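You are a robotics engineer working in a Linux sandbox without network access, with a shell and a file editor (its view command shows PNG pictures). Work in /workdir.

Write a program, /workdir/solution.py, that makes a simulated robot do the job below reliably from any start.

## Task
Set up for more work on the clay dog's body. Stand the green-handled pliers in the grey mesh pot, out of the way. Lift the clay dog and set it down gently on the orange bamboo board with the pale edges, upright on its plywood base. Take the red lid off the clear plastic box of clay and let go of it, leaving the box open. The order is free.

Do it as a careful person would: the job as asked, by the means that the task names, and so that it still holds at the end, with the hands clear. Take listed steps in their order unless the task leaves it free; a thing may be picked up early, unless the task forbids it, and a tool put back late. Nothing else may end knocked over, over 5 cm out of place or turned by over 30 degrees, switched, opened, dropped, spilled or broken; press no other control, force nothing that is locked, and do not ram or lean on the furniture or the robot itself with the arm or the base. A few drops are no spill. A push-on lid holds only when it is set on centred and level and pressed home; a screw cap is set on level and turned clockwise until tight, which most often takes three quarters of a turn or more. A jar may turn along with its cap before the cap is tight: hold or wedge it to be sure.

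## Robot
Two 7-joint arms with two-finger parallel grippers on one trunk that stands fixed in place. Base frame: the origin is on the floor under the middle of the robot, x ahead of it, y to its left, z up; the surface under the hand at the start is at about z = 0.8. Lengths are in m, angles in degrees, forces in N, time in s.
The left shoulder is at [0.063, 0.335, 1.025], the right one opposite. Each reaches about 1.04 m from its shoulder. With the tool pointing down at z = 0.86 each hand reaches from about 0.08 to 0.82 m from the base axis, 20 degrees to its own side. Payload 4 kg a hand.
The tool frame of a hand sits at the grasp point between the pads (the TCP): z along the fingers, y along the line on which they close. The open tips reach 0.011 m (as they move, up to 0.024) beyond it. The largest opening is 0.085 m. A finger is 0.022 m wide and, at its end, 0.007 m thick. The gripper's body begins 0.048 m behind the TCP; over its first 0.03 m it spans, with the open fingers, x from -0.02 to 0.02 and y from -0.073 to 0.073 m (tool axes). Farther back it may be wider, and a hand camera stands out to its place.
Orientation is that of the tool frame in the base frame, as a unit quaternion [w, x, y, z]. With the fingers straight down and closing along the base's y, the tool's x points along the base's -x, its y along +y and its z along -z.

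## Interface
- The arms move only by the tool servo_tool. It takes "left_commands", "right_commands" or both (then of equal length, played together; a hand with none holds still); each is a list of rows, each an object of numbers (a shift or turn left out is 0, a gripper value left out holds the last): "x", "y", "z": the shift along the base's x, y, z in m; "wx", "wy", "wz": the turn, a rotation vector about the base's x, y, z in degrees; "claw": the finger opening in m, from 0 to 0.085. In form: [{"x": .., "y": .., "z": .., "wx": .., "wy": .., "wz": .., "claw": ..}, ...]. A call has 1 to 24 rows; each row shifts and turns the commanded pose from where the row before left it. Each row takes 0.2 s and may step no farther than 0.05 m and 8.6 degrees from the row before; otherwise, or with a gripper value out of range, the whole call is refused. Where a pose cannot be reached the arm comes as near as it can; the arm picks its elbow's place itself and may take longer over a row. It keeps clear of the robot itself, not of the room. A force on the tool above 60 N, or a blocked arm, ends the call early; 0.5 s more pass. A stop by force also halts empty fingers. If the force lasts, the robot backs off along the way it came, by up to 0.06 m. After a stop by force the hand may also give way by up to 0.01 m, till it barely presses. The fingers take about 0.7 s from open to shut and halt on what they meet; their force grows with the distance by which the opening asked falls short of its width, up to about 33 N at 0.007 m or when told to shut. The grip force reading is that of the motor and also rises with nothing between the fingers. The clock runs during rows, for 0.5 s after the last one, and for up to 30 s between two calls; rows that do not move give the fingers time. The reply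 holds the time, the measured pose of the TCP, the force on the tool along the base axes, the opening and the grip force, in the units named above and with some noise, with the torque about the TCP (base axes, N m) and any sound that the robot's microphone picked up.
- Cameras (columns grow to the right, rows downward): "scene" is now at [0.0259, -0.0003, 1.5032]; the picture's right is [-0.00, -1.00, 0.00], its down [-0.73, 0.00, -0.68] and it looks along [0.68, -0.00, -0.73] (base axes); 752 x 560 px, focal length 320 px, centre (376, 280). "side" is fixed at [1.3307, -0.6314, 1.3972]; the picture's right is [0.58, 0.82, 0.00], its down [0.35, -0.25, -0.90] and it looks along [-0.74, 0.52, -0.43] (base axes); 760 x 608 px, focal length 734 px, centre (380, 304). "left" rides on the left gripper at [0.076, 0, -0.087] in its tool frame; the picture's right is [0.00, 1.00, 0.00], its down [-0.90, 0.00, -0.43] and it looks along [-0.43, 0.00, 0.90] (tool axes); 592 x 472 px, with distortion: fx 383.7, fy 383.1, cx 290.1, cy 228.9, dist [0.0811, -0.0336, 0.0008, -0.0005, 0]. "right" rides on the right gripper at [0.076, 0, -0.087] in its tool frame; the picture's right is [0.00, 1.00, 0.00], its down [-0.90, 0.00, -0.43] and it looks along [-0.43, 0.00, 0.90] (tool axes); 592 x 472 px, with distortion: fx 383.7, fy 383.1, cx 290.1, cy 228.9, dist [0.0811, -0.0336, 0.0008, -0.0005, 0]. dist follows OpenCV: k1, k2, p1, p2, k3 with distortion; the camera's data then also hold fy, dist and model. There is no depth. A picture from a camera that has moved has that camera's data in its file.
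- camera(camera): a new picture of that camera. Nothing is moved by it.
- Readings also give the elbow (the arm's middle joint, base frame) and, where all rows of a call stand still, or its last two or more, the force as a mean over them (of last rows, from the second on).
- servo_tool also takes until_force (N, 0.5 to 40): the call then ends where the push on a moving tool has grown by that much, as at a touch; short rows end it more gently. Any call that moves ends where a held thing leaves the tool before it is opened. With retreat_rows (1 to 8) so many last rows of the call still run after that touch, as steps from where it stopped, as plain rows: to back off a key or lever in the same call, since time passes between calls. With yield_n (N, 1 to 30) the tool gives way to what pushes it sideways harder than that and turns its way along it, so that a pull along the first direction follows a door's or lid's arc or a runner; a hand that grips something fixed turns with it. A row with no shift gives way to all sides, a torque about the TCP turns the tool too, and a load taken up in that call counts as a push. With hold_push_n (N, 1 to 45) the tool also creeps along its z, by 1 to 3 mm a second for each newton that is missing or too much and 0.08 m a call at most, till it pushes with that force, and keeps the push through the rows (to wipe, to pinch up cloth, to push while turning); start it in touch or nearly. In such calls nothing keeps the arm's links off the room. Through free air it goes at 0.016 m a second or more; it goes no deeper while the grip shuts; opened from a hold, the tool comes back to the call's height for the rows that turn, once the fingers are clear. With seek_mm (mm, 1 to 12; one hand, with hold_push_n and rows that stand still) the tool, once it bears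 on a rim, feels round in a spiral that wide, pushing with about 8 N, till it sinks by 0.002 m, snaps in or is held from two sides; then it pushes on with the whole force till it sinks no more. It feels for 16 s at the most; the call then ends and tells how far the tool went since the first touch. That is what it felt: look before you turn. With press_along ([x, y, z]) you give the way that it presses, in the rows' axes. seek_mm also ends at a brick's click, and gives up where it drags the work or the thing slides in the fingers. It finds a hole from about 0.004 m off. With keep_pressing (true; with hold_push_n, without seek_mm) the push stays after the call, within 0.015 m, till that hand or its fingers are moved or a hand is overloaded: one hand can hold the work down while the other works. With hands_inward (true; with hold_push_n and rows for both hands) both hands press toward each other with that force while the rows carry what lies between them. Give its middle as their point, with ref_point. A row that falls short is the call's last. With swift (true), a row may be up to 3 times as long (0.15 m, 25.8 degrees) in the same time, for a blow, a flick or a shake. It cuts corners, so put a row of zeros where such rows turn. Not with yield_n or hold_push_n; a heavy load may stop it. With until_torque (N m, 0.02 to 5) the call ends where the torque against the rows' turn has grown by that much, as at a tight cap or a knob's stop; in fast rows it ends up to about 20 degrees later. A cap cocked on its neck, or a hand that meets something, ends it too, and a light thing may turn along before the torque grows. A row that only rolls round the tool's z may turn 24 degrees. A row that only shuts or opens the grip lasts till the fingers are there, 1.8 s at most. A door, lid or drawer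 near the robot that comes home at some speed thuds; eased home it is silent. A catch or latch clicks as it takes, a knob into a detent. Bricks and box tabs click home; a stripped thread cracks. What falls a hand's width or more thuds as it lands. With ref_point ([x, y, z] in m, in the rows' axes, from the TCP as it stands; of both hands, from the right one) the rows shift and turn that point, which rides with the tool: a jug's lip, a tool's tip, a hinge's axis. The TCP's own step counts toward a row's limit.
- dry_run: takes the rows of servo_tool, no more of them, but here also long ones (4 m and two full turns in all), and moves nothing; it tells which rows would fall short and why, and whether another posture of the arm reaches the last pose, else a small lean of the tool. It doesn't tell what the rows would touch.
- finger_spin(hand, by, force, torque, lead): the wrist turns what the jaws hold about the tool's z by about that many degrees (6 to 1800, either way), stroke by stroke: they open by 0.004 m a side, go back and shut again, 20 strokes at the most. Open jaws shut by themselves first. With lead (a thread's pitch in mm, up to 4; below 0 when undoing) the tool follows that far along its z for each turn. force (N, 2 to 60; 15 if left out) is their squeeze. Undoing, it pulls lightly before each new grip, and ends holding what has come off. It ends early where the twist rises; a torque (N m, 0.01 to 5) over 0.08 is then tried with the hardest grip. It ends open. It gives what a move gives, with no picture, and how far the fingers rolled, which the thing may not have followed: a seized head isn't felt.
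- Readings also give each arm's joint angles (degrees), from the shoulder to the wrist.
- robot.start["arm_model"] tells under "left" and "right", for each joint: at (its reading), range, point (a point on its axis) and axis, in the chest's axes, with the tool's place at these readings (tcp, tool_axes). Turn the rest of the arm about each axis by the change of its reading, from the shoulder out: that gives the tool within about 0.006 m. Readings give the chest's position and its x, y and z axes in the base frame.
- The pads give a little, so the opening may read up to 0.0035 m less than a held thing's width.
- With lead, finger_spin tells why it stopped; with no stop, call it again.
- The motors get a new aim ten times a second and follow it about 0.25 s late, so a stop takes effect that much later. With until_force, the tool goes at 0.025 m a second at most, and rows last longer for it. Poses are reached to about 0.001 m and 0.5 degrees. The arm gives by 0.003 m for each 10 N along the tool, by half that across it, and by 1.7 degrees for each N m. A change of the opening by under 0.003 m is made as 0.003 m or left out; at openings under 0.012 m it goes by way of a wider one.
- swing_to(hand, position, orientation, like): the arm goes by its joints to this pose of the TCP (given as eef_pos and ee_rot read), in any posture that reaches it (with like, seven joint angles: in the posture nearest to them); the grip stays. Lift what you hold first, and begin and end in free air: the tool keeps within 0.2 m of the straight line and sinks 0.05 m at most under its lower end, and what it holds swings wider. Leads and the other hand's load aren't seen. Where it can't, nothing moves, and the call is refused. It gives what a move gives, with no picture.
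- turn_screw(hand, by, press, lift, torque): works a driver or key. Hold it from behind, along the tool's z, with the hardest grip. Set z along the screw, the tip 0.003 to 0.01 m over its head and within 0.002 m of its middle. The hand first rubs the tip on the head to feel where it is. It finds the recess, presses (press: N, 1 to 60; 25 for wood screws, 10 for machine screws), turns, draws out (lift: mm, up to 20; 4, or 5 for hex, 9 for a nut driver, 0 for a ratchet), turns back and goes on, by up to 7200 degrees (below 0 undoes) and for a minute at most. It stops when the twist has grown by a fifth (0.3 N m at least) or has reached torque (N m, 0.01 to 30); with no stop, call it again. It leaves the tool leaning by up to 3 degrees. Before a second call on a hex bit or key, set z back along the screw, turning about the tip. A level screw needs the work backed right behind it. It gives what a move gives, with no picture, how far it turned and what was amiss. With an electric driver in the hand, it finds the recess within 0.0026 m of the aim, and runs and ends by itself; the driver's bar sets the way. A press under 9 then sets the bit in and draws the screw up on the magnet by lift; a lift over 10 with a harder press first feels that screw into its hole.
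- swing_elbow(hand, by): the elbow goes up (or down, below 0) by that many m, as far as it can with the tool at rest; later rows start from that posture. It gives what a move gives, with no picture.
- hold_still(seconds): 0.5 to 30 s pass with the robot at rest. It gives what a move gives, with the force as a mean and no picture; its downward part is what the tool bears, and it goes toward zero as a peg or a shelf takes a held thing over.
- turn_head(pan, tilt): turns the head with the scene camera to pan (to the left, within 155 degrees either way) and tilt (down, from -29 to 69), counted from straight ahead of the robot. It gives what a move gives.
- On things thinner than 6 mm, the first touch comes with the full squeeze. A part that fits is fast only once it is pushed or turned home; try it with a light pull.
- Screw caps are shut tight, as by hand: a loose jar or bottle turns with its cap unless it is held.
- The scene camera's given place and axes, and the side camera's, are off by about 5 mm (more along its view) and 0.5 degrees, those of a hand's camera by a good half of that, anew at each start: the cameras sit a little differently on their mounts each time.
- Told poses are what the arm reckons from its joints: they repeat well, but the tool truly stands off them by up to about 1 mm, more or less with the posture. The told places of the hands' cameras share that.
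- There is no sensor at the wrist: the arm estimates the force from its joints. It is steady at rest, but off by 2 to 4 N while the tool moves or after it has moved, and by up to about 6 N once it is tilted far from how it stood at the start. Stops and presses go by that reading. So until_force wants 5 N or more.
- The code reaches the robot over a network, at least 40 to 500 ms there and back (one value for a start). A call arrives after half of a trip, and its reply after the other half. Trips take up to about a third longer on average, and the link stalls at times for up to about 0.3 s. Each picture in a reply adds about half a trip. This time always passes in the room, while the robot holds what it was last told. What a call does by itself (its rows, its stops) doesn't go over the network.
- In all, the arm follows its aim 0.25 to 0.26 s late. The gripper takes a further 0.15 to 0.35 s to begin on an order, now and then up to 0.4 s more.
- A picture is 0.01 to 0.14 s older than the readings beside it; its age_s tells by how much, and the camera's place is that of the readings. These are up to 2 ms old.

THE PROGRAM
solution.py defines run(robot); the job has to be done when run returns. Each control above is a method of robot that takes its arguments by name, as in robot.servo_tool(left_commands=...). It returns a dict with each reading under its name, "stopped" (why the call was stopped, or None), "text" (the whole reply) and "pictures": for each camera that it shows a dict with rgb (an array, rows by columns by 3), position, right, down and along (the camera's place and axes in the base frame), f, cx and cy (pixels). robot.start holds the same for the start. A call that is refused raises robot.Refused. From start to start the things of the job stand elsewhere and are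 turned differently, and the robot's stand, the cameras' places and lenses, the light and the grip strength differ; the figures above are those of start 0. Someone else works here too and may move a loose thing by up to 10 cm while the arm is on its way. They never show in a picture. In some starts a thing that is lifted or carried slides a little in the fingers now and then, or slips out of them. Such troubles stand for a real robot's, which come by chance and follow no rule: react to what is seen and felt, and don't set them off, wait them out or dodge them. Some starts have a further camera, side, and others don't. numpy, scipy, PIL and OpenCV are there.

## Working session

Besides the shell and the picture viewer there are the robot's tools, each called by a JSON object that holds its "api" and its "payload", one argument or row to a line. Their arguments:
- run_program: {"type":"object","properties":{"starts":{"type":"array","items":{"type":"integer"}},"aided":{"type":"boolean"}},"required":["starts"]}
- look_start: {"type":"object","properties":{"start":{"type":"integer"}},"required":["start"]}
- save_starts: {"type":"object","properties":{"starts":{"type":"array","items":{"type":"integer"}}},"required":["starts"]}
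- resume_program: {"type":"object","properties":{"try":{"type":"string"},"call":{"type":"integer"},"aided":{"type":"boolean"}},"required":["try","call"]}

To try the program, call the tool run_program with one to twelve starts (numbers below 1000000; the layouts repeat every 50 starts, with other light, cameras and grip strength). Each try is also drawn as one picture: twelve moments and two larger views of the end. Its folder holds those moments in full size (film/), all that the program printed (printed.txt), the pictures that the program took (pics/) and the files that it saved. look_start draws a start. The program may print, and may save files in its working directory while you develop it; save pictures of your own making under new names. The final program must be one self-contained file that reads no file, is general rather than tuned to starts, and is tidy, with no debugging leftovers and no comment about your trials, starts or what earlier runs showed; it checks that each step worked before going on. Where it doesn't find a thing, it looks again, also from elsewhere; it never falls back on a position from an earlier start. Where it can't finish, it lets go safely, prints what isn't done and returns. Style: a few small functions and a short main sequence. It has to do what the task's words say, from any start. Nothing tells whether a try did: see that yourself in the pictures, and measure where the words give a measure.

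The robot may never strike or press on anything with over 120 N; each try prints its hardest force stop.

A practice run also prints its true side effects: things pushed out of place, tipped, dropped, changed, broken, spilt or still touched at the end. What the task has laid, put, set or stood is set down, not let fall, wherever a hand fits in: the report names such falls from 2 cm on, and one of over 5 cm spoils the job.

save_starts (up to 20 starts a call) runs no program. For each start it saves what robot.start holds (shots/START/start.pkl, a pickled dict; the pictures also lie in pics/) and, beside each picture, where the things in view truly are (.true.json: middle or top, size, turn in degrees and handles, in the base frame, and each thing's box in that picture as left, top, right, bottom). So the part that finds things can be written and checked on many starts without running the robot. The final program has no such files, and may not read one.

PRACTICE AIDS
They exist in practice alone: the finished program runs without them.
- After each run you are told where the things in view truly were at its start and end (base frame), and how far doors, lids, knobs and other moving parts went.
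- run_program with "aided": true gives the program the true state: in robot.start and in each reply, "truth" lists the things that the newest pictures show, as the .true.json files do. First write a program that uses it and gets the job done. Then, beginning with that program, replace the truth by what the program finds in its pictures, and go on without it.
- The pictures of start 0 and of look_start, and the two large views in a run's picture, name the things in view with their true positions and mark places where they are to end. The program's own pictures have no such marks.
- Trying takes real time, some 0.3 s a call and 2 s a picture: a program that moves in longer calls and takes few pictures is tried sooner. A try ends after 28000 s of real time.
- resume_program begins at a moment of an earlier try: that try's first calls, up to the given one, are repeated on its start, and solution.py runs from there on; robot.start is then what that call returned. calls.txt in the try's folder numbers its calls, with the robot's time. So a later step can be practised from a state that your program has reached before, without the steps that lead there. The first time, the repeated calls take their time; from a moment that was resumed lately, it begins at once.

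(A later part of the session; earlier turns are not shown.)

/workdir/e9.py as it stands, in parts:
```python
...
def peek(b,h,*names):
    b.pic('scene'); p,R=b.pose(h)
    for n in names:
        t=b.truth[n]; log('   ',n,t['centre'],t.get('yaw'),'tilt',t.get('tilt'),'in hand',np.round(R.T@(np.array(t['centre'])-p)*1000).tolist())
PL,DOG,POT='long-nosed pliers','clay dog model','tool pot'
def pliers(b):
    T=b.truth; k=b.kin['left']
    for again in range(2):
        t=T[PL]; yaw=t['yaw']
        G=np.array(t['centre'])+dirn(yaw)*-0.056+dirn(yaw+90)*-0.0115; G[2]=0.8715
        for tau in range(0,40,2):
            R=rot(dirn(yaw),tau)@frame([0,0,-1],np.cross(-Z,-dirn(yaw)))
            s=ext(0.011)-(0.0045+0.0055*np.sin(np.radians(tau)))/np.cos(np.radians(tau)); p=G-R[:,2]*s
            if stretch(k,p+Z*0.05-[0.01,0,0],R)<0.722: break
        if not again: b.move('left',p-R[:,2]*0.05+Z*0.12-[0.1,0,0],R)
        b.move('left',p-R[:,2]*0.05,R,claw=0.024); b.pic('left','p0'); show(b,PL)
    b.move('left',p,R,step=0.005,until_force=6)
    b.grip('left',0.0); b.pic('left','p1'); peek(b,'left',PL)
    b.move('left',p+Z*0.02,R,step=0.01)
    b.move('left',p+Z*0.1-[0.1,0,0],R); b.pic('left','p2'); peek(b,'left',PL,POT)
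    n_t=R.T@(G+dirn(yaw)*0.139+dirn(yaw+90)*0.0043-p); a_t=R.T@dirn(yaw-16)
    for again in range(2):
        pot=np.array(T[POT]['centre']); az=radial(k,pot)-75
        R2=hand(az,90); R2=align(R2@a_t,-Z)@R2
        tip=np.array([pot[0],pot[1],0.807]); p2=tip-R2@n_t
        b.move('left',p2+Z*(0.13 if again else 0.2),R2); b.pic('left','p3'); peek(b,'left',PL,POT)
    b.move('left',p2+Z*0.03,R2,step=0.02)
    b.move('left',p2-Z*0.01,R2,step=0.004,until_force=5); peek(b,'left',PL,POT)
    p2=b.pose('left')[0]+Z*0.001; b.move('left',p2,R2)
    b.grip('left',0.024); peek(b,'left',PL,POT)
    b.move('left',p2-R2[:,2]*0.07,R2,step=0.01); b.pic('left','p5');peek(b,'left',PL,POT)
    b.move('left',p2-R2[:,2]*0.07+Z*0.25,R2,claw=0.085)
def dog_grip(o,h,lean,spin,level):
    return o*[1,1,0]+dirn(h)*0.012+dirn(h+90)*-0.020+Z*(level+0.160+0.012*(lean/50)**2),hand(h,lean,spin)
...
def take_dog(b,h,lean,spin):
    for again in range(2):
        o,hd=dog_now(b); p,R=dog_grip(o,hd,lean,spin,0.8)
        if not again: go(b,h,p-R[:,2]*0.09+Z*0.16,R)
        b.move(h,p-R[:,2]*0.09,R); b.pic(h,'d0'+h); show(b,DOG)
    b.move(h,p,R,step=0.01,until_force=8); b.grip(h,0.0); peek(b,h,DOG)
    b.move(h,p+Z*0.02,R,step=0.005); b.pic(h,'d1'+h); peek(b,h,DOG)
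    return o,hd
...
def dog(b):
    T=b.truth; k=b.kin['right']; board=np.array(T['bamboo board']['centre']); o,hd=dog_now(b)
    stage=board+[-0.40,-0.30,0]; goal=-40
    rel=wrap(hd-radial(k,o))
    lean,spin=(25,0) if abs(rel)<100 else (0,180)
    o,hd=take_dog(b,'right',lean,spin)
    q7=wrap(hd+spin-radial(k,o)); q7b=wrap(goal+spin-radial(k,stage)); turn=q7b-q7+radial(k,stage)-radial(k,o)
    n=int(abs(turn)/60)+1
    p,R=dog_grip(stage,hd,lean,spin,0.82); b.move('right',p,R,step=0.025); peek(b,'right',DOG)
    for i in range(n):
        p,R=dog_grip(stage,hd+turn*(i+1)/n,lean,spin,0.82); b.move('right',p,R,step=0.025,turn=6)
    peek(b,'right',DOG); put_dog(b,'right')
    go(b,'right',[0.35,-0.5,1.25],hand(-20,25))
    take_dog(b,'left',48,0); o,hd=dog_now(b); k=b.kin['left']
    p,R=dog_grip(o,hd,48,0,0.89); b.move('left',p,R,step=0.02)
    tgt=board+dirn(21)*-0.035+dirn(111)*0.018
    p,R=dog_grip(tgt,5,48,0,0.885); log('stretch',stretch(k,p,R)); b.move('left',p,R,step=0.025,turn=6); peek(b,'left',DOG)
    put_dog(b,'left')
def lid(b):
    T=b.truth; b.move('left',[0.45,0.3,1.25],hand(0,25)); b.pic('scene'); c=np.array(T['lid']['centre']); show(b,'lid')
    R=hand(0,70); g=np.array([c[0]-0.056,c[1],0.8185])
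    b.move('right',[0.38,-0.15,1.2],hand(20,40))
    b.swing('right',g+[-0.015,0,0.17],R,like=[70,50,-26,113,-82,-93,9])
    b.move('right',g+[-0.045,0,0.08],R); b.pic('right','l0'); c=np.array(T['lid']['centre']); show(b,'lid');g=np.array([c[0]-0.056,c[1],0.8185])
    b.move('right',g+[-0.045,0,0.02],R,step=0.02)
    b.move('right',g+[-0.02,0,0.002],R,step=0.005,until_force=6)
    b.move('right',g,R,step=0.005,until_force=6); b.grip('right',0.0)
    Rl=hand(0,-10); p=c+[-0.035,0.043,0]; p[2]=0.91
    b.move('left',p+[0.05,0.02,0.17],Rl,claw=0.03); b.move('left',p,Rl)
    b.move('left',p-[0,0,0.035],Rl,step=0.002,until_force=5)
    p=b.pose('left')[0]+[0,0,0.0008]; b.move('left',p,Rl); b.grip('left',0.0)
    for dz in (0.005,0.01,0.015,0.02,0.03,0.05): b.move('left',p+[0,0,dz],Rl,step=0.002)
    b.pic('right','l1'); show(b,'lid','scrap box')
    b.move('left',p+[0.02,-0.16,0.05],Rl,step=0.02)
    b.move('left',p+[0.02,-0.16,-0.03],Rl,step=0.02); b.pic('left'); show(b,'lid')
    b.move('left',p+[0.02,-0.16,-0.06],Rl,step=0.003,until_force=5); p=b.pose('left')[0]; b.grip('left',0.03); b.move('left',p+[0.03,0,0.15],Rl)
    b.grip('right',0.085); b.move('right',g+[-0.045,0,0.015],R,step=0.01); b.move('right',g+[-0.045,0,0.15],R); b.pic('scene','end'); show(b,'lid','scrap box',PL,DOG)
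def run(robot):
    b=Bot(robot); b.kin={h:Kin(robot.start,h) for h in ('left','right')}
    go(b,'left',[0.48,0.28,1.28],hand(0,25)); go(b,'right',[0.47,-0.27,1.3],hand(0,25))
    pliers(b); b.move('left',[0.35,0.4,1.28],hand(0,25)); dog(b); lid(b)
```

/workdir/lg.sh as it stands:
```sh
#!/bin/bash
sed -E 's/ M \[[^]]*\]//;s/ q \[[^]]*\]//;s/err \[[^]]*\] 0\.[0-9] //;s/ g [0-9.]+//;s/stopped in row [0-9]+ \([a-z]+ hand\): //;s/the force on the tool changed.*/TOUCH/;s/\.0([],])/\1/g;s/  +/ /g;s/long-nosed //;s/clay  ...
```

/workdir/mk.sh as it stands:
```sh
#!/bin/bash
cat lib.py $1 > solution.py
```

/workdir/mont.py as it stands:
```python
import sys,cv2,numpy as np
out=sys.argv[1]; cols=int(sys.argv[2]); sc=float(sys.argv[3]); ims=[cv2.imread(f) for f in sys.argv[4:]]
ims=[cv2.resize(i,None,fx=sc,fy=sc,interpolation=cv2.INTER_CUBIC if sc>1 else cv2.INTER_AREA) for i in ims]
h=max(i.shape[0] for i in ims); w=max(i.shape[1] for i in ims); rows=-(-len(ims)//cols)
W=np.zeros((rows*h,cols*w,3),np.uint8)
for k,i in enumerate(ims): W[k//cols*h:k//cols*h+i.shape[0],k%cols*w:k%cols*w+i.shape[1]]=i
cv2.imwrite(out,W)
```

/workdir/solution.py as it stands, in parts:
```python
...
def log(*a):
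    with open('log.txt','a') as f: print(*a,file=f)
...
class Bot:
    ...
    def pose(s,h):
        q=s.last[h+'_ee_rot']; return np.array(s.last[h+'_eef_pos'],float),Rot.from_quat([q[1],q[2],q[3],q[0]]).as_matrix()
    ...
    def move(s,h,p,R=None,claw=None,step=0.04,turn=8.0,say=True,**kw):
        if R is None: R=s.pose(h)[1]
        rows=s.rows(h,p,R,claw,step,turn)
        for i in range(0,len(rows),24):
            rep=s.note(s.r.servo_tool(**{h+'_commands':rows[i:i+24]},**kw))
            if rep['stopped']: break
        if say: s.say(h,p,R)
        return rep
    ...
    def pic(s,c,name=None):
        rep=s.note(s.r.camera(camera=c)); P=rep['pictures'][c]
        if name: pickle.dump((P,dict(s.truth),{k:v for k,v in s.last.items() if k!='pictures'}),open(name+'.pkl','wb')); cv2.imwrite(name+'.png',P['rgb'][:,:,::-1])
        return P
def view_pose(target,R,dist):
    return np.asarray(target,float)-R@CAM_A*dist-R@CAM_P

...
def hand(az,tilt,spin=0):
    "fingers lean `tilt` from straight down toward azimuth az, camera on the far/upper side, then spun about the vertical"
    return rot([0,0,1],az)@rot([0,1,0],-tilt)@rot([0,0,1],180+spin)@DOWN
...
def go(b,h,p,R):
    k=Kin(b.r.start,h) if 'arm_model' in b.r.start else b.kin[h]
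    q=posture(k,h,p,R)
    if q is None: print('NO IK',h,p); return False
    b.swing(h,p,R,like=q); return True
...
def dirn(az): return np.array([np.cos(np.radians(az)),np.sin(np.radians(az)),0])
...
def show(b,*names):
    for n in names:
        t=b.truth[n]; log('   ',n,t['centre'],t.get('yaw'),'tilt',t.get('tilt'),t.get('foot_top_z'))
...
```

View /workdir/view/a.png

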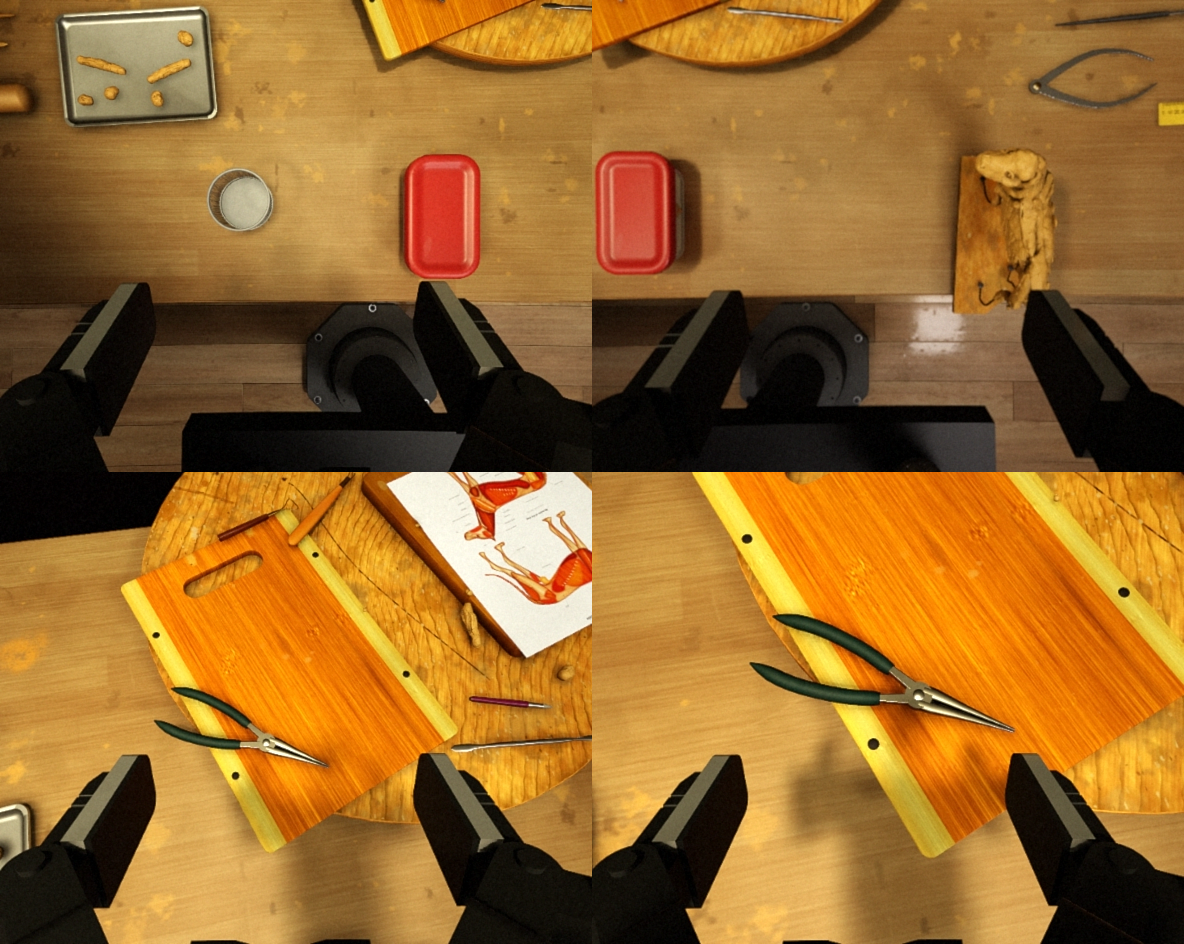

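```bash
cd /workdir && ls runs/014_start13 runs/014_start13/pics | head -80; d=runs/014_start13; python3 mont.py view/a.png 3 0.8 $d/p0.png $d/p1.png $d/p3.png $d/d0right.png $d/d1right.png $d/d0left.png $d/d1left.png $d/l0.png $d/l1.png; ./lg.sh $d | cut -c1-170 | head -120
```

```text
runs/014_start13:
calls.txt
d0left.pkl
d0left.png
d0right.pkl
d0right.png
d1left.pkl
d1left.png
d1right.pkl
d1right.png
end.pkl
end.png
film
film.png
l0.pkl
l0.png
l1.pkl
l1.png
log.txt
p0.pkl
p0.png
p1.pkl
p1.png
p2.pkl
p2.png
p3.pkl
p3.png
p5.pkl
p5.png
pics
printed.txt
solution.py

runs/014_start13/pics:
000_left.json
000_left.png
000_right.json
000_right.png
000_scene.json
000_scene.png
000_side.json
000_side.png
007_left.json
007_left.png
010_left.json
010_left.png
013_left.json
013_left.png
014_scene.json
014_scene.png
017_left.json
017_left.png
018_scene.json
018_scene.png
020_left.json
020_left.png
021_scene.json
021_scene.png
023_left.json
023_left.png
024_scene.json
024_scene.png
027_scene.json
027_scene.png
030_scene.json
030_scene.png
032_left.json
032_left.png
033_scene.json
033_scene.png
038_right.json
038_right.png
041_right.json
041_right.png
045_scene.json
045_scene.png
047_right.json
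047_right.png
048_scene.json
048_scene.png
t8.8 left [0.4799 0.2799 1.2797] F [-0.2, 0.9, 0.8] w 0.0853 
t17.7 right [ 0.4698 -0.2698 1.3001] F [0.3, 1.1, -1.3] w 0.0853 
t20.4 left [0.7414 0.1753 1.0543] F [-1.2, 1.3, -0.2] w 0.0853 
t22.2 left [0.8403 0.1752 0.9336] F [-0.5, 0.6, -0.3] w 0.0239 
 pliers [0.843, 0.108, 0.871] -121.0 tilt 0 [0.865, 0.876]
t23.6 left [0.84 0.1742 0.9331] F [-0.6, 1.2, 0.2] w 0.0239 
 pliers [0.843, 0.108, 0.871] -121.0 tilt 0 [0.865, 0.876]
t26.8 left [0.8572 0.1655 0.8866] F [0, -0.1, 0.3] w 0.0239 
t28.2 left [0.8572 0.1651 0.8871] F [0.2, 0, 0.3] w 0.0127 
 pliers [0.843, 0.108, 0.871] -123.0 tilt 0 in hand [-56, 10, 21]
t30.5 left [0.8567 0.1652 0.9067] F [0.3, 1.4, -1.9] w 0.0127 
t32.1 left [0.7559 0.1655 0.9862] F [-0.1, 0.7, -3.3] w 0.0127 
 pliers [0.742, 0.108, 0.971] -123.0 tilt 1 in hand [-56, 11, 21]
 tool pot [0.428, 0.345, 0.849] -103.0 tilt 0 in hand [-15, -398, -14]
t37.4 left [0.4565 0.3879 1.1399] F [-0.5, 0.1, -3.8] w 0.0127 
 pliers [0.443, 0.354, 1.089] -139.0 tilt 91 in hand [-58, 9, 23]
 tool pot [0.428, 0.345, 0.849] -103.0 tilt 0 in hand [-294, -32, 2]
t39.5 left [0.4572 0.3868 1.0673] F [0.9, 1.8, -2.9] w 0.0127 
 pliers [0.442, 0.353, 1.017] -141.0 tilt 90 in hand [-58, 10, 22]
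 tool pot [0.428, 0.345, 0.849] -103.0 tilt 0 in hand [-223, -19, 8]
t42.1 left [0.456 0.388 0.9678] F [-0.3, 1.3, -3.4] w 0.0127 
t44.8 left [0.4564 0.388 0.9422] F [-0.5, 1.3, -1.6] w 0.0127 TOUCH
 pliers [0.442, 0.354, 0.892] -140.0 tilt 90 in hand [-57, 9, 23]
 tool pot [0.428, 0.345, 0.849] -103.0 tilt 0 in hand [-103, 13, 22]
t46.2 left [0.4563 0.3877 0.9431] F [-1, 2.1, -3.2] w 0.0127 
t47.8 left [0.4563 0.3878 0.9433] F [-0.9, 2.3, -1.7] w 0.0237 
 pliers [0.444, 0.357, 0.891] -141.0 tilt 90 in hand [-58, 6, 21]
 tool pot [0.428, 0.345, 0.849] -103.0 tilt 0 in hand [-104, 14, 23]
t50.6 left [0.4351 0.4546 0.936 ] F [-0.5, 0.2, -1.7] w 0.0237 
 pliers [0.434, 0.36, 0.883] -109.0 tilt 121 in hand [-68, 13, 84]
 tool pot [0.427, 0.345, 0.849] -102.0 tilt 0 in hand [-104, 15, 92]
t53.9 left [0.436 0.4538 1.1861] F [-0.2, 2.5, -2.2] w 0.0848 
t57.1 left [0.3498 0.3999 1.2789] F [-0.5, 1.8, 1] w 0.0848 
t60.5 right [ 0.62 -0.4646 1.0506] F [-1.1, 2, -0.2] w 0.0853 
 dog [0.599, -0.475, 0.923] -3.0 tilt 0 [0.8, 1.046]
t62.1 right [ 0.6196 -0.464 1.0497] F [-0.3, 0.8, 0.2] w 0.0853 
 dog [0.599, -0.475, 0.923] -3.0 tilt 0 [0.8, 1.046]
t66.9 right [ 0.6191 -0.4639 0.9592] F [-0.5, 1.3, 1.2] w 0.0853 
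t69.2 right [ 0.6189 -0.4639 0.9596] F [-3.4, 1.9, 1.6] w 0.0536 
 dog [0.6, -0.475, 0.923] -3.0 tilt 0 in hand [12, 18, 37]
t71.4 right [ 0.6206 -0.4641 0.9803] F [-0.8, 1.5, -10.6] w 0.0536 
 dog [0.601, -0.475, 0.943] -3.0 tilt 0 in hand [12, 19, 37]
t75.2 right [ 0.558 -0.2369 0.9808] F [1, 1.8, -8.5] w 0.0536 
 dog [0.538, -0.247, 0.944] -3.0 tilt 0 in hand [11, 19, 37]
t78.4 right [ 0.5404 -0.2251 0.9788] F [-0.1, 1.8, -9.4] w 0.0536 
t81.3 right [ 0.5195 -0.2339 0.9799] F [-0.3, 0.3, -10.5] w 0.0536 
t84.0 right [ 0.5157 -0.2574 0.9806] F [-0.1, 3.1, -8.5] w 0.0536 
t86.8 right [ 0.5345 -0.2712 0.9784] F [-0.5, 1.5, -10.1] w 0.0536 
 dog [0.537, -0.249, 0.942] -129.0 tilt 0 in hand [12, 19, 36]
t90.7 right [ 0.5348 -0.2713 0.9598] F [-0.6, 1.7, -8.4] w 0.0536 TOUCH
 dog [0.538, -0.249, 0.923] -129.0 tilt 0 in hand [12, 19, 37]
t92.5 right [ 0.5351 -0.2712 0.9601] F [-0.6, 2.2, -0.9] w 0.0853 
t94.1 right [ 0.5343 -0.2716 1.0397] F [-1.6, 1.6, 0.5] w 0.0853 
t95.7 right [ 0.5348 -0.2715 1.1799] F [-0.9, 2.6, -0.8] w 0.0853 
 dog [0.538, -0.249, 0.923] -129.0 tilt 0 in hand [11, 18, 257]
t102.4 right [ 0.3496 -0.4999 1.2507] F [-1.3, 1.6, -1.3] w 0.0853 
t112.5 left [ 0.4829 -0.2299 1.1915] F [-1.8, 2.2, -0.4] w 0.0848 
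t114.4 left [ 0.482 -0.2299 1.0311] F [-0.3, 1.1, -0.5] w 0.0848 
 dog [0.538, -0.249, 0.923] -129.0 tilt 0 [0.8, 1.046]
t115.8 left [ 0.4838 -0.2298 1.0314] F [-0.6, 0.9, -1] w 0.0848 
 dog [0.538, -0.249, 0.923] -129.0 tilt 0 [0.8, 1.046]
t120.7 left [ 0.5346 -0.272 0.971 ] F [0.4, 2.2, -0.2] w 0.0848 
t122.8 left [ 0.5351 -0.2718 0.9713] F [0, 4.2, -1] w 0.052 
 dog [0.539, -0.25, 0.923] -130.0 tilt 0 in hand [-43, -19, 24]
t124.9 left [ 0.5343 -0.2724 0.9888] F [0.3, 1.5, -9.8] w 0.052 
 dog [0.539, -0.251, 0.941] -130.0 tilt 0 in hand [-42, -20, 25]
t128.2 left [ 0.5348 -0.2746 1.0636] F [0, 1.5, -9.3] w 0.052 
stretch 0.7368060834404523
t133.3 left [0.9118 0.0383 1.036 ] F [0.2, 2.6, -6.4] w 0.052 
 dog [0.899, 0.056, 0.988] -87.0 tilt 0 in hand [-43, -19, 24]
t135.0 left [0.9125 0.0366 1.0361] F [0.5, 1.1, -5.6] w 0.052 TOUCH
 dog [0.9, 0.055, 0.988] -87.0 tilt 0 in hand [-43, -19, 24]
t138.2 left [0.9133 0.0366 1.034 ] F [-1.1, 1.8, 0.4] w 0.0853 
t140.2 left [0.854 0.0323 1.0901] F [-0.1, 1.7, 0] w 0.0853 
t142.3 left [0.8244 0.0296 1.2057] F [0.4, 1.2, 0.6] w 0.0853 
 dog [0.9, 0.055, 0.988] -87.0 tilt 0 in hand [-111, -17, 203]
t147.3 left [0.4516 0.2995 1.2499] F [-1.1, 0.8, 0.5] w 0.0853 
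 lid [0.52, 0.02, 0.859] 0.0 tilt 0 [0.851, 0.868]
t150.4 right [ 0.3798 -0.1496 1.1997] F [-2.1, 1.3, -0.4] w 0.0853 
t158.0 right [0.4486 0.0201 0.9884] F [0, 1.2, -0.2] w 0.0853 
t159.5 right [0.4193 0.0196 0.898 ] F [0, 0.9, 0.1] w 0.0853 
 lid [0.52, 0.02, 0.859] 0.0 tilt 0 [0.851, 0.868]
t161.3 right [0.4193 0.02 0.839 ] F [-1.5, 0.1, 1] w 0.0853 
t163.5 right [0.4436 0.0196 0.8213] F [-2.2, 0.3, 0] w 0.0853 
t165.3 right [0.4638 0.0205 0.8178] F [-3.1, 1.3, 0] w 0.0853 
t167.2 right [0.4639 0.0207 0.8183] F [-2.8, 1.4, 0.5] w 0.0767 
t170.4 left [0.5345 0.0835 1.0803] F [0.6, 0.9, 0.3] w 0.0299 
t172.4 left [0.4849 0.0625 0.91 ] F [0.1, 0.6, -0.5] w 0.0299 
t175.9 left [0.4849 0.0627 0.8887] F [0.5, 1.6, 2.4] w 0.0299 TOUCH
t177.6 left [0.4852 0.0626 0.8886] F [0.5, 1.2, 0.6] w 0.0299 
t179.2 left [0.485 0.0628 0.8896] F [-0.8, 2.1, 2.9] w 0.012 
t180.6 left [0.4846 0.0624 0.8914] F [1.3, 1.9, -4.8] w 0.012 
t182.4 left [0.4854 0.0629 0.8971] F [0.1, 1.7, -13] w 0.012 
t183.9 left [0.4852 0.0625 0.91 ] F [0, -0.3, -0.8] w 0.012 
t184.9 left [0.4854 0.0628 0.9081] F [0.3, -0.3, 0] w 0.012 
t186.9 left [0.4841 0.0626 0.92 ] F [0.5, 1.1, -1.7] w 0.012 
t189.7 left [0.4852 0.0628 0.9399] F [0.4, -0.2, -1.5] w 0.012 
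 lid [0.521, 0.02, 0.909] 0.0 tilt 2 [0.898, 0.921]
 scrap box [0.52, 0.02, 0.83] 0.0 tilt 0 [0.8, 0.861]
t192.7 left [ 0.5046 -0.0976 0.9398] F [0.7, 2, 0.6] w 0.012 
t194.5 left [ 0.5053 -0.0968 0.8599] F [0.4, 0.6, 0] w 0.012 
 lid [0.541, -0.139, 0.829] 0.0 tilt 2 [0.818, 0.841]
t197.0 left [ 0.5052 -0.0963 0.8483] F [1.5, 0.9, 1.8] w 0.012 TOUCH
t198.3 left [ 0.5051 -0.0963 0.8482] F [1.6, 0.8, 1] w 0.0299 
t200.3 left [ 0.5352 -0.0961 0.999 ] F [1, 1.4, -0.1] w 0.0299 
t201.5 right [0.4638 0.0207 0.8182] F [-0.5, 0.6, 0.7] w 0.0853 
t203.2 right [0.4187 0.0198 0.8338] F [-0.5, 0.5, -2] w 0.0853 
t204.8 right [0.4194 0.0208 0.969 ] F [-0.3, 0.5, -1.5] w 0.0853 
 lid [0.541, -0.139, 0.818] 0.0 tilt 0 [0.81, 0.827]
 scrap box [0.52, 0.02, 0.83] 0.0 tilt 0 [0.8, 0.861]
 pliers [0.434, 0.36, 0.883] -109.0 tilt 121 [0.798, 0.967]
 dog [0.9, 0.055, 0.988] -87.0 tilt 0 [0.865, 1.111]
```

View /workdir/view/a.png

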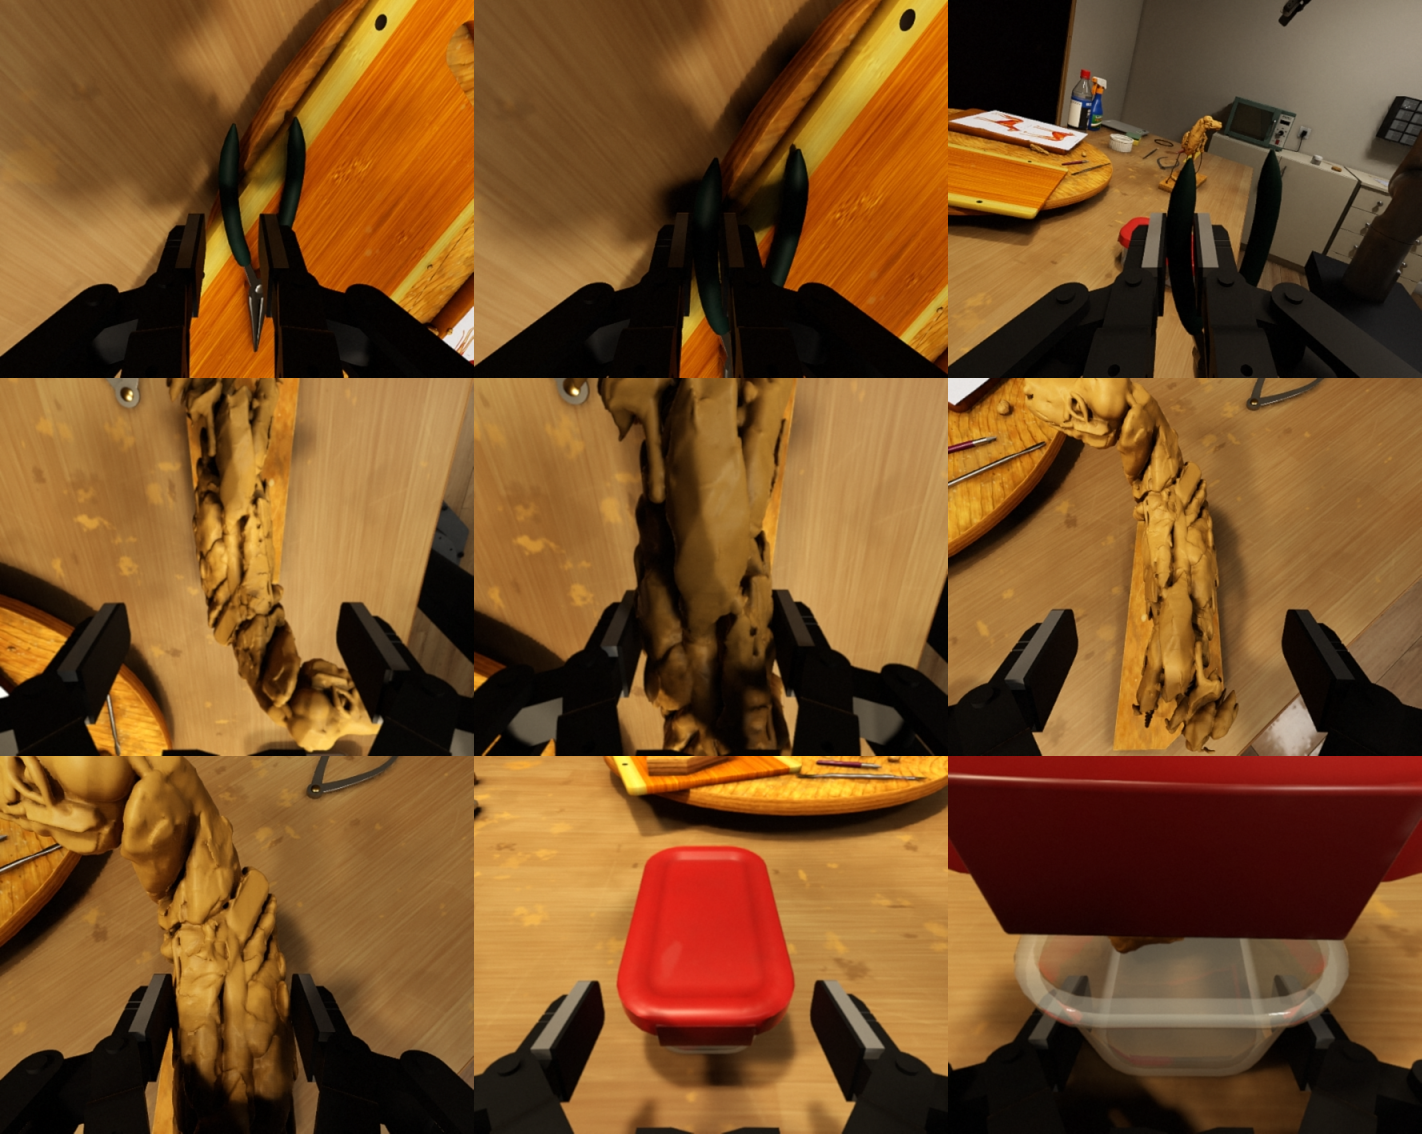

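```bash
cd /workdir && python3 - <<'E'
s=open('e9.py').read()
s=s.replace("p,R=dog_grip(tgt,5,48,0,0.885)","p,R=dog_grip(tgt,-5,48,0,0.880)")
s=s.replace("tgt=board+dirn(21)*-0.035+dirn(111)*0.018","tgt=board+dirn(21)*-0.038+dirn(111)*0.012")
s=s.replace("p,R=dog_grip(o,hd,48,0,0.89)","p,R=dog_grip(o,hd,48,0,0.885)")
s=s.replace("""    b.pic('scene'); p,R=b.pose(h)
""","""    b.pic('scene','s%03d'%len(SEEN)); p,R=b.pose(h)
    now={n:np.r_[t['centre'],t.get('yaw') or 0] for n,t in b.truth.items()}
    if SEEN:
        for n in now:
            if n in SEEN[-1] and n not in names and np.abs((now[n]-SEEN[-1][n])*[1,1,1,0.001]).max()>0.004: log('  CHANGED',n,SEEN[-1][n],now[n])
    SEEN.append(now)
""")
s=s.replace("PL,DOG,POT=","SEEN=[]\nPL,DOG,POT=")
# observer
s=s.replace("""        b.move('left',p2+Z*(0.13 if again else 0.2),R2); b.pic('left','p3'); peek(b,'left',PL,POT)
""","""        b.move('left',p2+Z*(0.13 if again else 0.2),R2); b.pic('left','p3'); peek(b,'left',PL,POT)
        if not again:
            Ro=hand(70,75); b.move('right',[0.45,-0.15,1.25],hand(35,45)); b.move('right',view_pose([pot[0],pot[1],0.93],Ro,0.36),Ro)
        b.pic('right','p4')
""")
s=s.replace("""    b.move('left',p2-R2[:,2]*0.07+Z*0.25,R2,claw=0.085)
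""","""    b.move('left',p2-R2[:,2]*0.07+Z*0.25,R2,claw=0.085); b.pic('right','p6'); b.move('right',[0.45,-0.15,1.25],hand(35,45)); b.move('right',[0.47,-0.27,1.3],hand(0,25))
""")
s=s.replace("Ro=hand(70,75)","Ro=hand(70,70)")
s=s.replace("if not again: go(b,h,p-R[:,2]*0.09+Z*0.16,R)","if not again: b.move(h,b.pose(h)[0]); go(b,h,p-R[:,2]*0.09+Z*0.13,R); peek(b,h,DOG)")
s=s.replace("""    pliers(b); b.move('left',[0.35,0.4,1.28],hand(0,25)); dog(b); lid(b)""","""    b.pic('left','lsurvey'); b.pic('right','rsurvey'); peek(b,'left')
    pliers(b); b.move('left',[0.35,0.4,1.28],hand(0,25)); peek(b,'left'); dog(b); peek(b,'left'); lid(b)""")
s=s.replace("b.pic('right','l1'); show(b,'lid','scrap box')","b.pic('right','l1'); peek(b,'left','lid','scrap box')")
s=s.replace("b.pic('left'); show(b,'lid')","b.pic('left','l2'); peek(b,'left','lid')")
open('e10.py','w').write(s)
E
./mk.sh e10.py; python3 -c "import ast;ast.parse(open('solution.py').read())"
```

```text
(no output)
```

{"api": "run_program", "payload": {
  "starts": [1,2,3,4,5,7],
  "aided": true
}}

```text
start 1: the program ran to its end; ended at 191 s after 127 calls; force stops 0; side effects: none; picture: runs/015_start1/film.png
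truly, at the start (base frame, m): long-nosed pliers middle [0.793, 0.108, 0.871], turned -121.0 degrees; tool pot middle [0.506, 0.139, 0.849], turned 87.0 degrees; clay dog model middle [0.429, -0.347, 0.923], turned 38.0 degrees; bamboo board middle [0.888, 0.052, 0.86], turned -69.0 degrees; scrap box middle [0.47, 0.02, 0.83], turned 0.0 degrees; lid middle [0.47, 0.02, 0.859], turned 0.0 degrees; clay strip middle [0.43, -0.286, 0.823]; steel spatula middle [0.745, -0.188, 0.858], turned -95.0 degrees; purple clay shaper middle [0.79, -0.186, 0.858], turned -107.0 degrees
truly, at the end (base frame, m): long-nosed pliers middle [0.517, 0.149, 0.882], turned -136.0 degrees; tool pot middle [0.505, 0.138, 0.849], turned 87.0 degrees; clay dog model middle [0.848, 0.05, 0.988], turned -95.0 degrees; bamboo board middle [0.887, 0.051, 0.86], turned -69.0 degrees; scrap box middle [0.47, 0.02, 0.83], turned 0.0 degrees; thick clay roll middle [0.468, 0.022, 0.82]; lid middle [0.49, -0.139, 0.818], turned 0.0 degrees; pliers arm middle [0.507, 0.17, 0.907], turned to -0.0 degrees (shut 0.0, open 32.0); steel spatula middle [0.745, -0.189, 0.858], turned -95.0 degrees; middle bench drawer middle [0.571, -0.1, 0.663], slid to 0.0 (shut 0.0, open 0.36); purple clay shaper middle [0.79, -0.186, 0.858], turned -107.0 degrees; clay nugget middle [0.813, -0.256, 0.86]; clay twist middle [0.89, -0.173, 0.862]; clay strip middle [0.892, 0.008, 0.888]
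truly, parts that move: pliers arm turns from 0 (shut) to 32 (open) degrees: 0 at the start, 0 to 0.8 on the way, -0 at the end; plywood turntable turns from 0 (shut) to 360 (open) degrees: 0 at the start, 0 to 0.2 on the way, 0.2 at the end; middle bench drawer slides from 0 (shut) to 360 (open) mm: 0 at the start, 0 to 0 on the way, 0 at the end; left bench drawer slides from 0 (shut) to 360 (open) mm: 0 at the start, 0 to 0 on the way, 0 at the end; calipers leg turns from -10 (shut) to 70 (open) degrees: 0 at the start, 0 to 0 on the way, 0 at the end

start 2: the program ran to its end; ended at 193 s after 124 calls; force stops 0; side effects: none; picture: runs/015_start2/film.png
truly, at the start (base frame, m): long-nosed pliers middle [0.843, 0.208, 0.871], turned -121.0 degrees; tool pot middle [0.451, 0.424, 0.849], turned 95.0 degrees; clay dog model middle [0.605, -0.317, 0.923], turned -172.0 degrees; bamboo board middle [0.938, 0.152, 0.86], turned -69.0 degrees; scrap box middle [0.52, 0.12, 0.83], turned 0.0 degrees; lid middle [0.52, 0.12, 0.859], turned 0.0 degrees; thick clay roll middle [0.518, 0.122, 0.82]; clay strip middle [0.574, -0.369, 0.823]; steel spatula middle [0.795, -0.088, 0.858], turned -95.0 degrees
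truly, at the end (base frame, m): long-nosed pliers middle [0.454, 0.438, 0.882], turned -100.0 degrees; tool pot middle [0.45, 0.423, 0.849], turned 95.0 degrees; clay dog model middle [0.897, 0.149, 0.988], turned -97.0 degrees; bamboo board middle [0.937, 0.151, 0.86], turned -69.0 degrees; scrap box middle [0.52, 0.12, 0.83], turned 0.0 degrees; thick clay roll middle [0.517, 0.122, 0.82]; lid middle [0.539, -0.04, 0.818], turned 0.0 degrees; steel spatula middle [0.795, -0.088, 0.858], turned -95.0 degrees; pliers arm middle [0.434, 0.45, 0.906], turned to 0.1 degrees (shut 0.0, open 32.0); middle bench drawer middle [0.621, 0.0, 0.663], slid to 0.0 (shut 0.0, open 0.36); purple clay shaper middle [0.84, -0.086, 0.858], turned -107.0 degrees; clay nugget middle [0.863, -0.156, 0.86]; clay strip middle [0.941, 0.106, 0.888]; clay twist middle [0.94, -0.073, 0.862]
truly, parts that move: pliers arm turns from 0 (shut) to 32 (open) degrees: 0 at the start, 0 to 0.8 on the way, 0.1 at the end; plywood turntable turns from 0 (shut) to 360 (open) degrees: 0 at the start, 0 to 0.2 on the way, 0.1 at the end; left bench drawer slides from 0 (shut) to 360 (open) mm: 0 at the start, 0 to 0 on the way, 0 at the end; calipers leg turns from -10 (shut) to 70 (open) degrees: 0 at the start, 0 to 0 on the way, 0 at the end; right bench drawer slides from 0 (shut) to 360 (open) mm: 0 at the start, 0 to 0 on the way, 0 at the end; middle bench drawer slides from 0 (shut) to 360 (open) mm: 0 at the start, 0 to 0 on the way, 0 at the end

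start 3: the program ran to its end; ended at 205 s after 125 calls; force stops 0; side effects: none; picture: runs/015_start3/film.png
truly, at the start (base frame, m): long-nosed pliers middle [0.743, 0.158, 0.871], turned -121.0 degrees; tool pot middle [0.343, 0.212, 0.849], turned -50.0 degrees; clay dog model middle [0.438, -0.423, 0.923], turned 168.0 degrees; bamboo board middle [0.838, 0.102, 0.86], turned -69.0 degrees; scrap box middle [0.42, 0.07, 0.83], turned 0.0 degrees; lid middle [0.42, 0.07, 0.859], turned 0.0 degrees; thick clay roll middle [0.418, 0.072, 0.82]; steel spatula middle [0.695, -0.138, 0.858], turned -95.0 degrees; purple clay shaper middle [0.74, -0.136, 0.858], turned -107.0 degrees; clay nugget middle [0.762, -0.205, 0.86]; clay strip middle [0.39, -0.462, 0.823]; clay crumb middle [0.785, -0.255, 0.857], turned -20.0 degrees; pliers arm middle [0.775, 0.167, 0.871], turned to 0.0 degrees (shut 0.0, open 32.0)
truly, at the end (base frame, m): long-nosed pliers middle [0.74, 0.16, 0.871], turned -124.0 degrees; tool pot middle [0.343, 0.212, 0.849], turned -50.0 degrees; clay dog model middle [0.79, 0.091, 0.994], turned -98.0 degrees; bamboo board middle [0.837, 0.101, 0.86], turned -69.0 degrees; scrap box middle [0.42, 0.07, 0.83], turned 0.0 degrees; thick clay roll middle [0.418, 0.072, 0.82]; lid middle [0.441, -0.089, 0.818], turned 0.0 degrees; steel spatula middle [0.695, -0.138, 0.858], turned -95.0 degrees; middle bench drawer middle [0.521, -0.05, 0.663], slid to 0.0 (shut 0.0, open 0.36); purple clay shaper middle [0.74, -0.136, 0.858], turned -107.0 degrees; clay nugget middle [0.763, -0.206, 0.86]; pliers arm middle [0.773, 0.168, 0.872], turned to -0.0 degrees (shut 0.0, open 32.0); clay strip middle [0.833, 0.059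, 0.891]; clay twist middle [0.84, -0.123, 0.862]
truly, parts that move: pliers arm turns from 0 (shut) to 32 (open) degrees: 0 at the start, 0 to 0.7 on the way, -0 at the end; plywood turntable turns from 0 (shut) to 360 (open) degrees: 0 at the start, 0 to 0.2 on the way, 0.1 at the end; middle bench drawer slides from 0 (shut) to 360 (open) mm: 0 at the start, 0 to 0 on the way, 0 at the end; left bench drawer slides from 0 (shut) to 360 (open) mm: 0 at the start, 0 to 0 on the way, 0 at the end; calipers leg turns from -10 (shut) to 70 (open) degrees: 0 at the start, 0 to 0 on the way, 0 at the end; right bench drawer slides from 0 (shut) to 360 (open) mm: 0 at the start, 0 to 0 on the way, 0 at the end

start 4: the program ran to its end; ended at 242 s after 124 calls; force stops 0; side effects: none; picture: runs/015_start4/film.png
truly, at the start (base frame, m): long-nosed pliers middle [0.793, 0.108, 0.871], turned -121.0 degrees; tool pot middle [0.538, 0.247, 0.849], turned 146.0 degrees; clay dog model middle [0.581, -0.295, 0.923], turned 180.0 degrees; bamboo board middle [0.888, 0.052, 0.86], turned -69.0 degrees; scrap box middle [0.47, 0.02, 0.83], turned 0.0 degrees; lid middle [0.47, 0.02, 0.859], turned 0.0 degrees; thick clay roll middle [0.468, 0.022, 0.82]; clay strip middle [0.542, -0.342, 0.823]; steel spatula middle [0.745, -0.188, 0.858], turned -95.0 degrees; purple clay shaper middle [0.79, -0.186, 0.858], turned -107.0 degrees
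truly, at the end (base frame, m): long-nosed pliers middle [0.547, 0.259, 0.883], turned -120.0 degrees; tool pot middle [0.538, 0.246, 0.849], turned 147.0 degrees; clay dog model middle [0.847, 0.049, 0.988], turned -95.0 degrees; bamboo board middle [0.887, 0.051, 0.86], turned -69.0 degrees; scrap box middle [0.47, 0.02, 0.83], turned 0.0 degrees; thick clay roll middle [0.468, 0.022, 0.82]; lid middle [0.49, -0.14, 0.818], turned 0.0 degrees; steel spatula middle [0.745, -0.188, 0.858], turned -95.0 degrees; pliers arm middle [0.532, 0.278, 0.906], turned to -0.0 degrees (shut 0.0, open 32.0); middle bench drawer middle [0.571, -0.1, 0.663], slid to 0.0 (shut 0.0, open 0.36); purple clay shaper middle [0.79, -0.186, 0.858], turned -107.0 degrees; clay nugget middle [0.813, -0.256, 0.86]; clay strip middle [0.891, 0.006, 0.888]; clay twist middle [0.89, -0.173, 0.862]
truly, parts that move: pliers arm turns from 0 (shut) to 32 (open) degrees: 0 at the start, 0 to 0.7 on the way, -0 at the end; plywood turntable turns from 0 (shut) to 360 (open) degrees: 0 at the start, 0 to 0.1 on the way, 0.1 at the end; left bench drawer slides from 0 (shut) to 360 (open) mm: 0 at the start, 0 to 0 on the way, 0 at the end; middle bench drawer slides from 0 (shut) to 360 (open) mm: 0 at the start, 0 to 0 on the way, 0 at the end; calipers leg turns from -10 (shut) to 70 (open) degrees: 0 at the start, 0 to 0 on the way, 0 at the end

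start 5: the program ran to its end; ended at 226 s after 125 calls; force stops 0; side effects: none; picture: runs/015_start5/film.png
truly, at the start (base frame, m): long-nosed pliers middle [0.793, 0.158, 0.871], turned -121.0 degrees; tool pot middle [0.383, 0.42, 0.849], turned 24.0 degrees; clay dog model middle [0.553, -0.234, 0.923], turned 150.0 degrees; bamboo board middle [0.888, 0.102, 0.86], turned -69.0 degrees; scrap box middle [0.47, 0.07, 0.83], turned 0.0 degrees; lid middle [0.47, 0.07, 0.859], turned 0.0 degrees; thick clay roll middle [0.468, 0.072, 0.82]; clay strip middle [0.496, -0.256, 0.823]
truly, at the end (base frame, m): long-nosed pliers middle [0.387, 0.434, 0.883], turned -96.0 degrees; tool pot middle [0.383, 0.419, 0.849], turned 24.0 degrees; clay dog model middle [0.85, 0.098, 0.988], turned -95.0 degrees; bamboo board middle [0.887, 0.101, 0.86], turned -69.0 degrees; scrap box middle [0.47, 0.07, 0.83], turned 0.0 degrees; thick clay roll middle [0.468, 0.072, 0.82]; lid middle [0.49, -0.089, 0.818], turned 0.0 degrees; steel spatula middle [0.745, -0.138, 0.858], turned -95.0 degrees; middle bench drawer middle [0.571, -0.05, 0.663], slid to 0.0 (shut 0.0, open 0.36); purple clay shaper middle [0.79, -0.136, 0.858], turned -107.0 degrees; pliers arm middle [0.365, 0.445, 0.906], turned to -0.0 degrees (shut 0.0, open 32.0); clay nugget middle [0.813, -0.206, 0.86]; clay twist middle [0.89, -0.123, 0.862]; clay strip middle [0.894, 0.056, 0.888]
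truly, parts that move: pliers arm turns from 0 (shut) to 32 (open) degrees: 0 at the start, 0 to 0.8 on the way, -0 at the end; plywood turntable turns from 0 (shut) to 360 (open) degrees: 0 at the start, 0 to 0.1 on the way, 0.1 at the end; left bench drawer slides from 0 (shut) to 360 (open) mm: 0 at the start, 0 to 0 on the way, 0 at the end; middle bench drawer slides from 0 (shut) to 360 (open) mm: 0 at the start, 0 to 0 on the way, 0 at the end; calipers leg turns from -10 (shut) to 70 (open) degrees: 0 at the start, 0 to 0 on the way, 0 at the end

start 7: the program ran to its end; ended at 191 s after 125 calls; force stops 0; side effects: none; picture: runs/015_start7/film.png
truly, at the start (base frame, m): long-nosed pliers middle [0.743, 0.108, 0.871], turned -121.0 degrees; tool pot middle [0.339, 0.392, 0.849], turned 121.0 degrees; clay dog model middle [0.459, -0.47, 0.923], turned -27.0 degrees; bamboo board middle [0.838, 0.052, 0.86], turned -69.0 degrees; scrap box middle [0.42, 0.02, 0.83], turned 0.0 degrees; lid middle [0.42, 0.02, 0.859], turned 0.0 degrees; thick clay roll middle [0.418, 0.022, 0.82]
truly, at the end (base frame, m): long-nosed pliers middle [0.832, 0.067, 0.871], turned -75.0 degrees; tool pot middle [0.339, 0.392, 0.849], turned 121.0 degrees; clay dog model middle [0.806, 0.043, 0.996], turned -101.0 degrees; bamboo board middle [0.88, 0.072, 0.86], turned -83.0 degrees; scrap box middle [0.42, 0.02, 0.83], turned 0.0 degrees; thick clay roll middle [0.418, 0.022, 0.82]; lid middle [0.441, -0.139, 0.818], turned 0.0 degrees; steel spatula middle [0.681, -0.124, 0.858], turned -110.0 degrees; purple clay shaper middle [0.725, -0.133, 0.858], turned -121.0 degrees; clay nugget middle [0.729, -0.206, 0.86]; middle bench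 drawer middle [0.521, -0.1, 0.663], slid to 0.0 (shut 0.0, open 0.36); clay twist middle [0.825, -0.146, 0.862]; clay strip middle [0.851, 0.013, 0.894]
truly, parts that move: pliers arm turns from 0 (shut) to 32 (open) degrees: 0 at the start, 0 to 0 on the way, 0 at the end; plywood turntable turns from 0 (shut) to 360 (open) degrees: 0 at the start, -14.8 to 0 on the way, -14.7 at the end; left bench drawer slides from 0 (shut) to 360 (open) mm: 0 at the start, 0 to 0 on the way, 0 at the end; calipers leg turns from -10 (shut) to 70 (open) degrees: 0 at the start, 0 to 0 on the way, 0 at the end; right bench drawer slides from 0 (shut) to 360 (open) mm: 0 at the start, 0 to 0 on the way, 0 at the end; middle bench drawer slides from 0 (shut) to 360 (open) mm: 0 at the start, 0 to 0 on the way, 0 at the end
```

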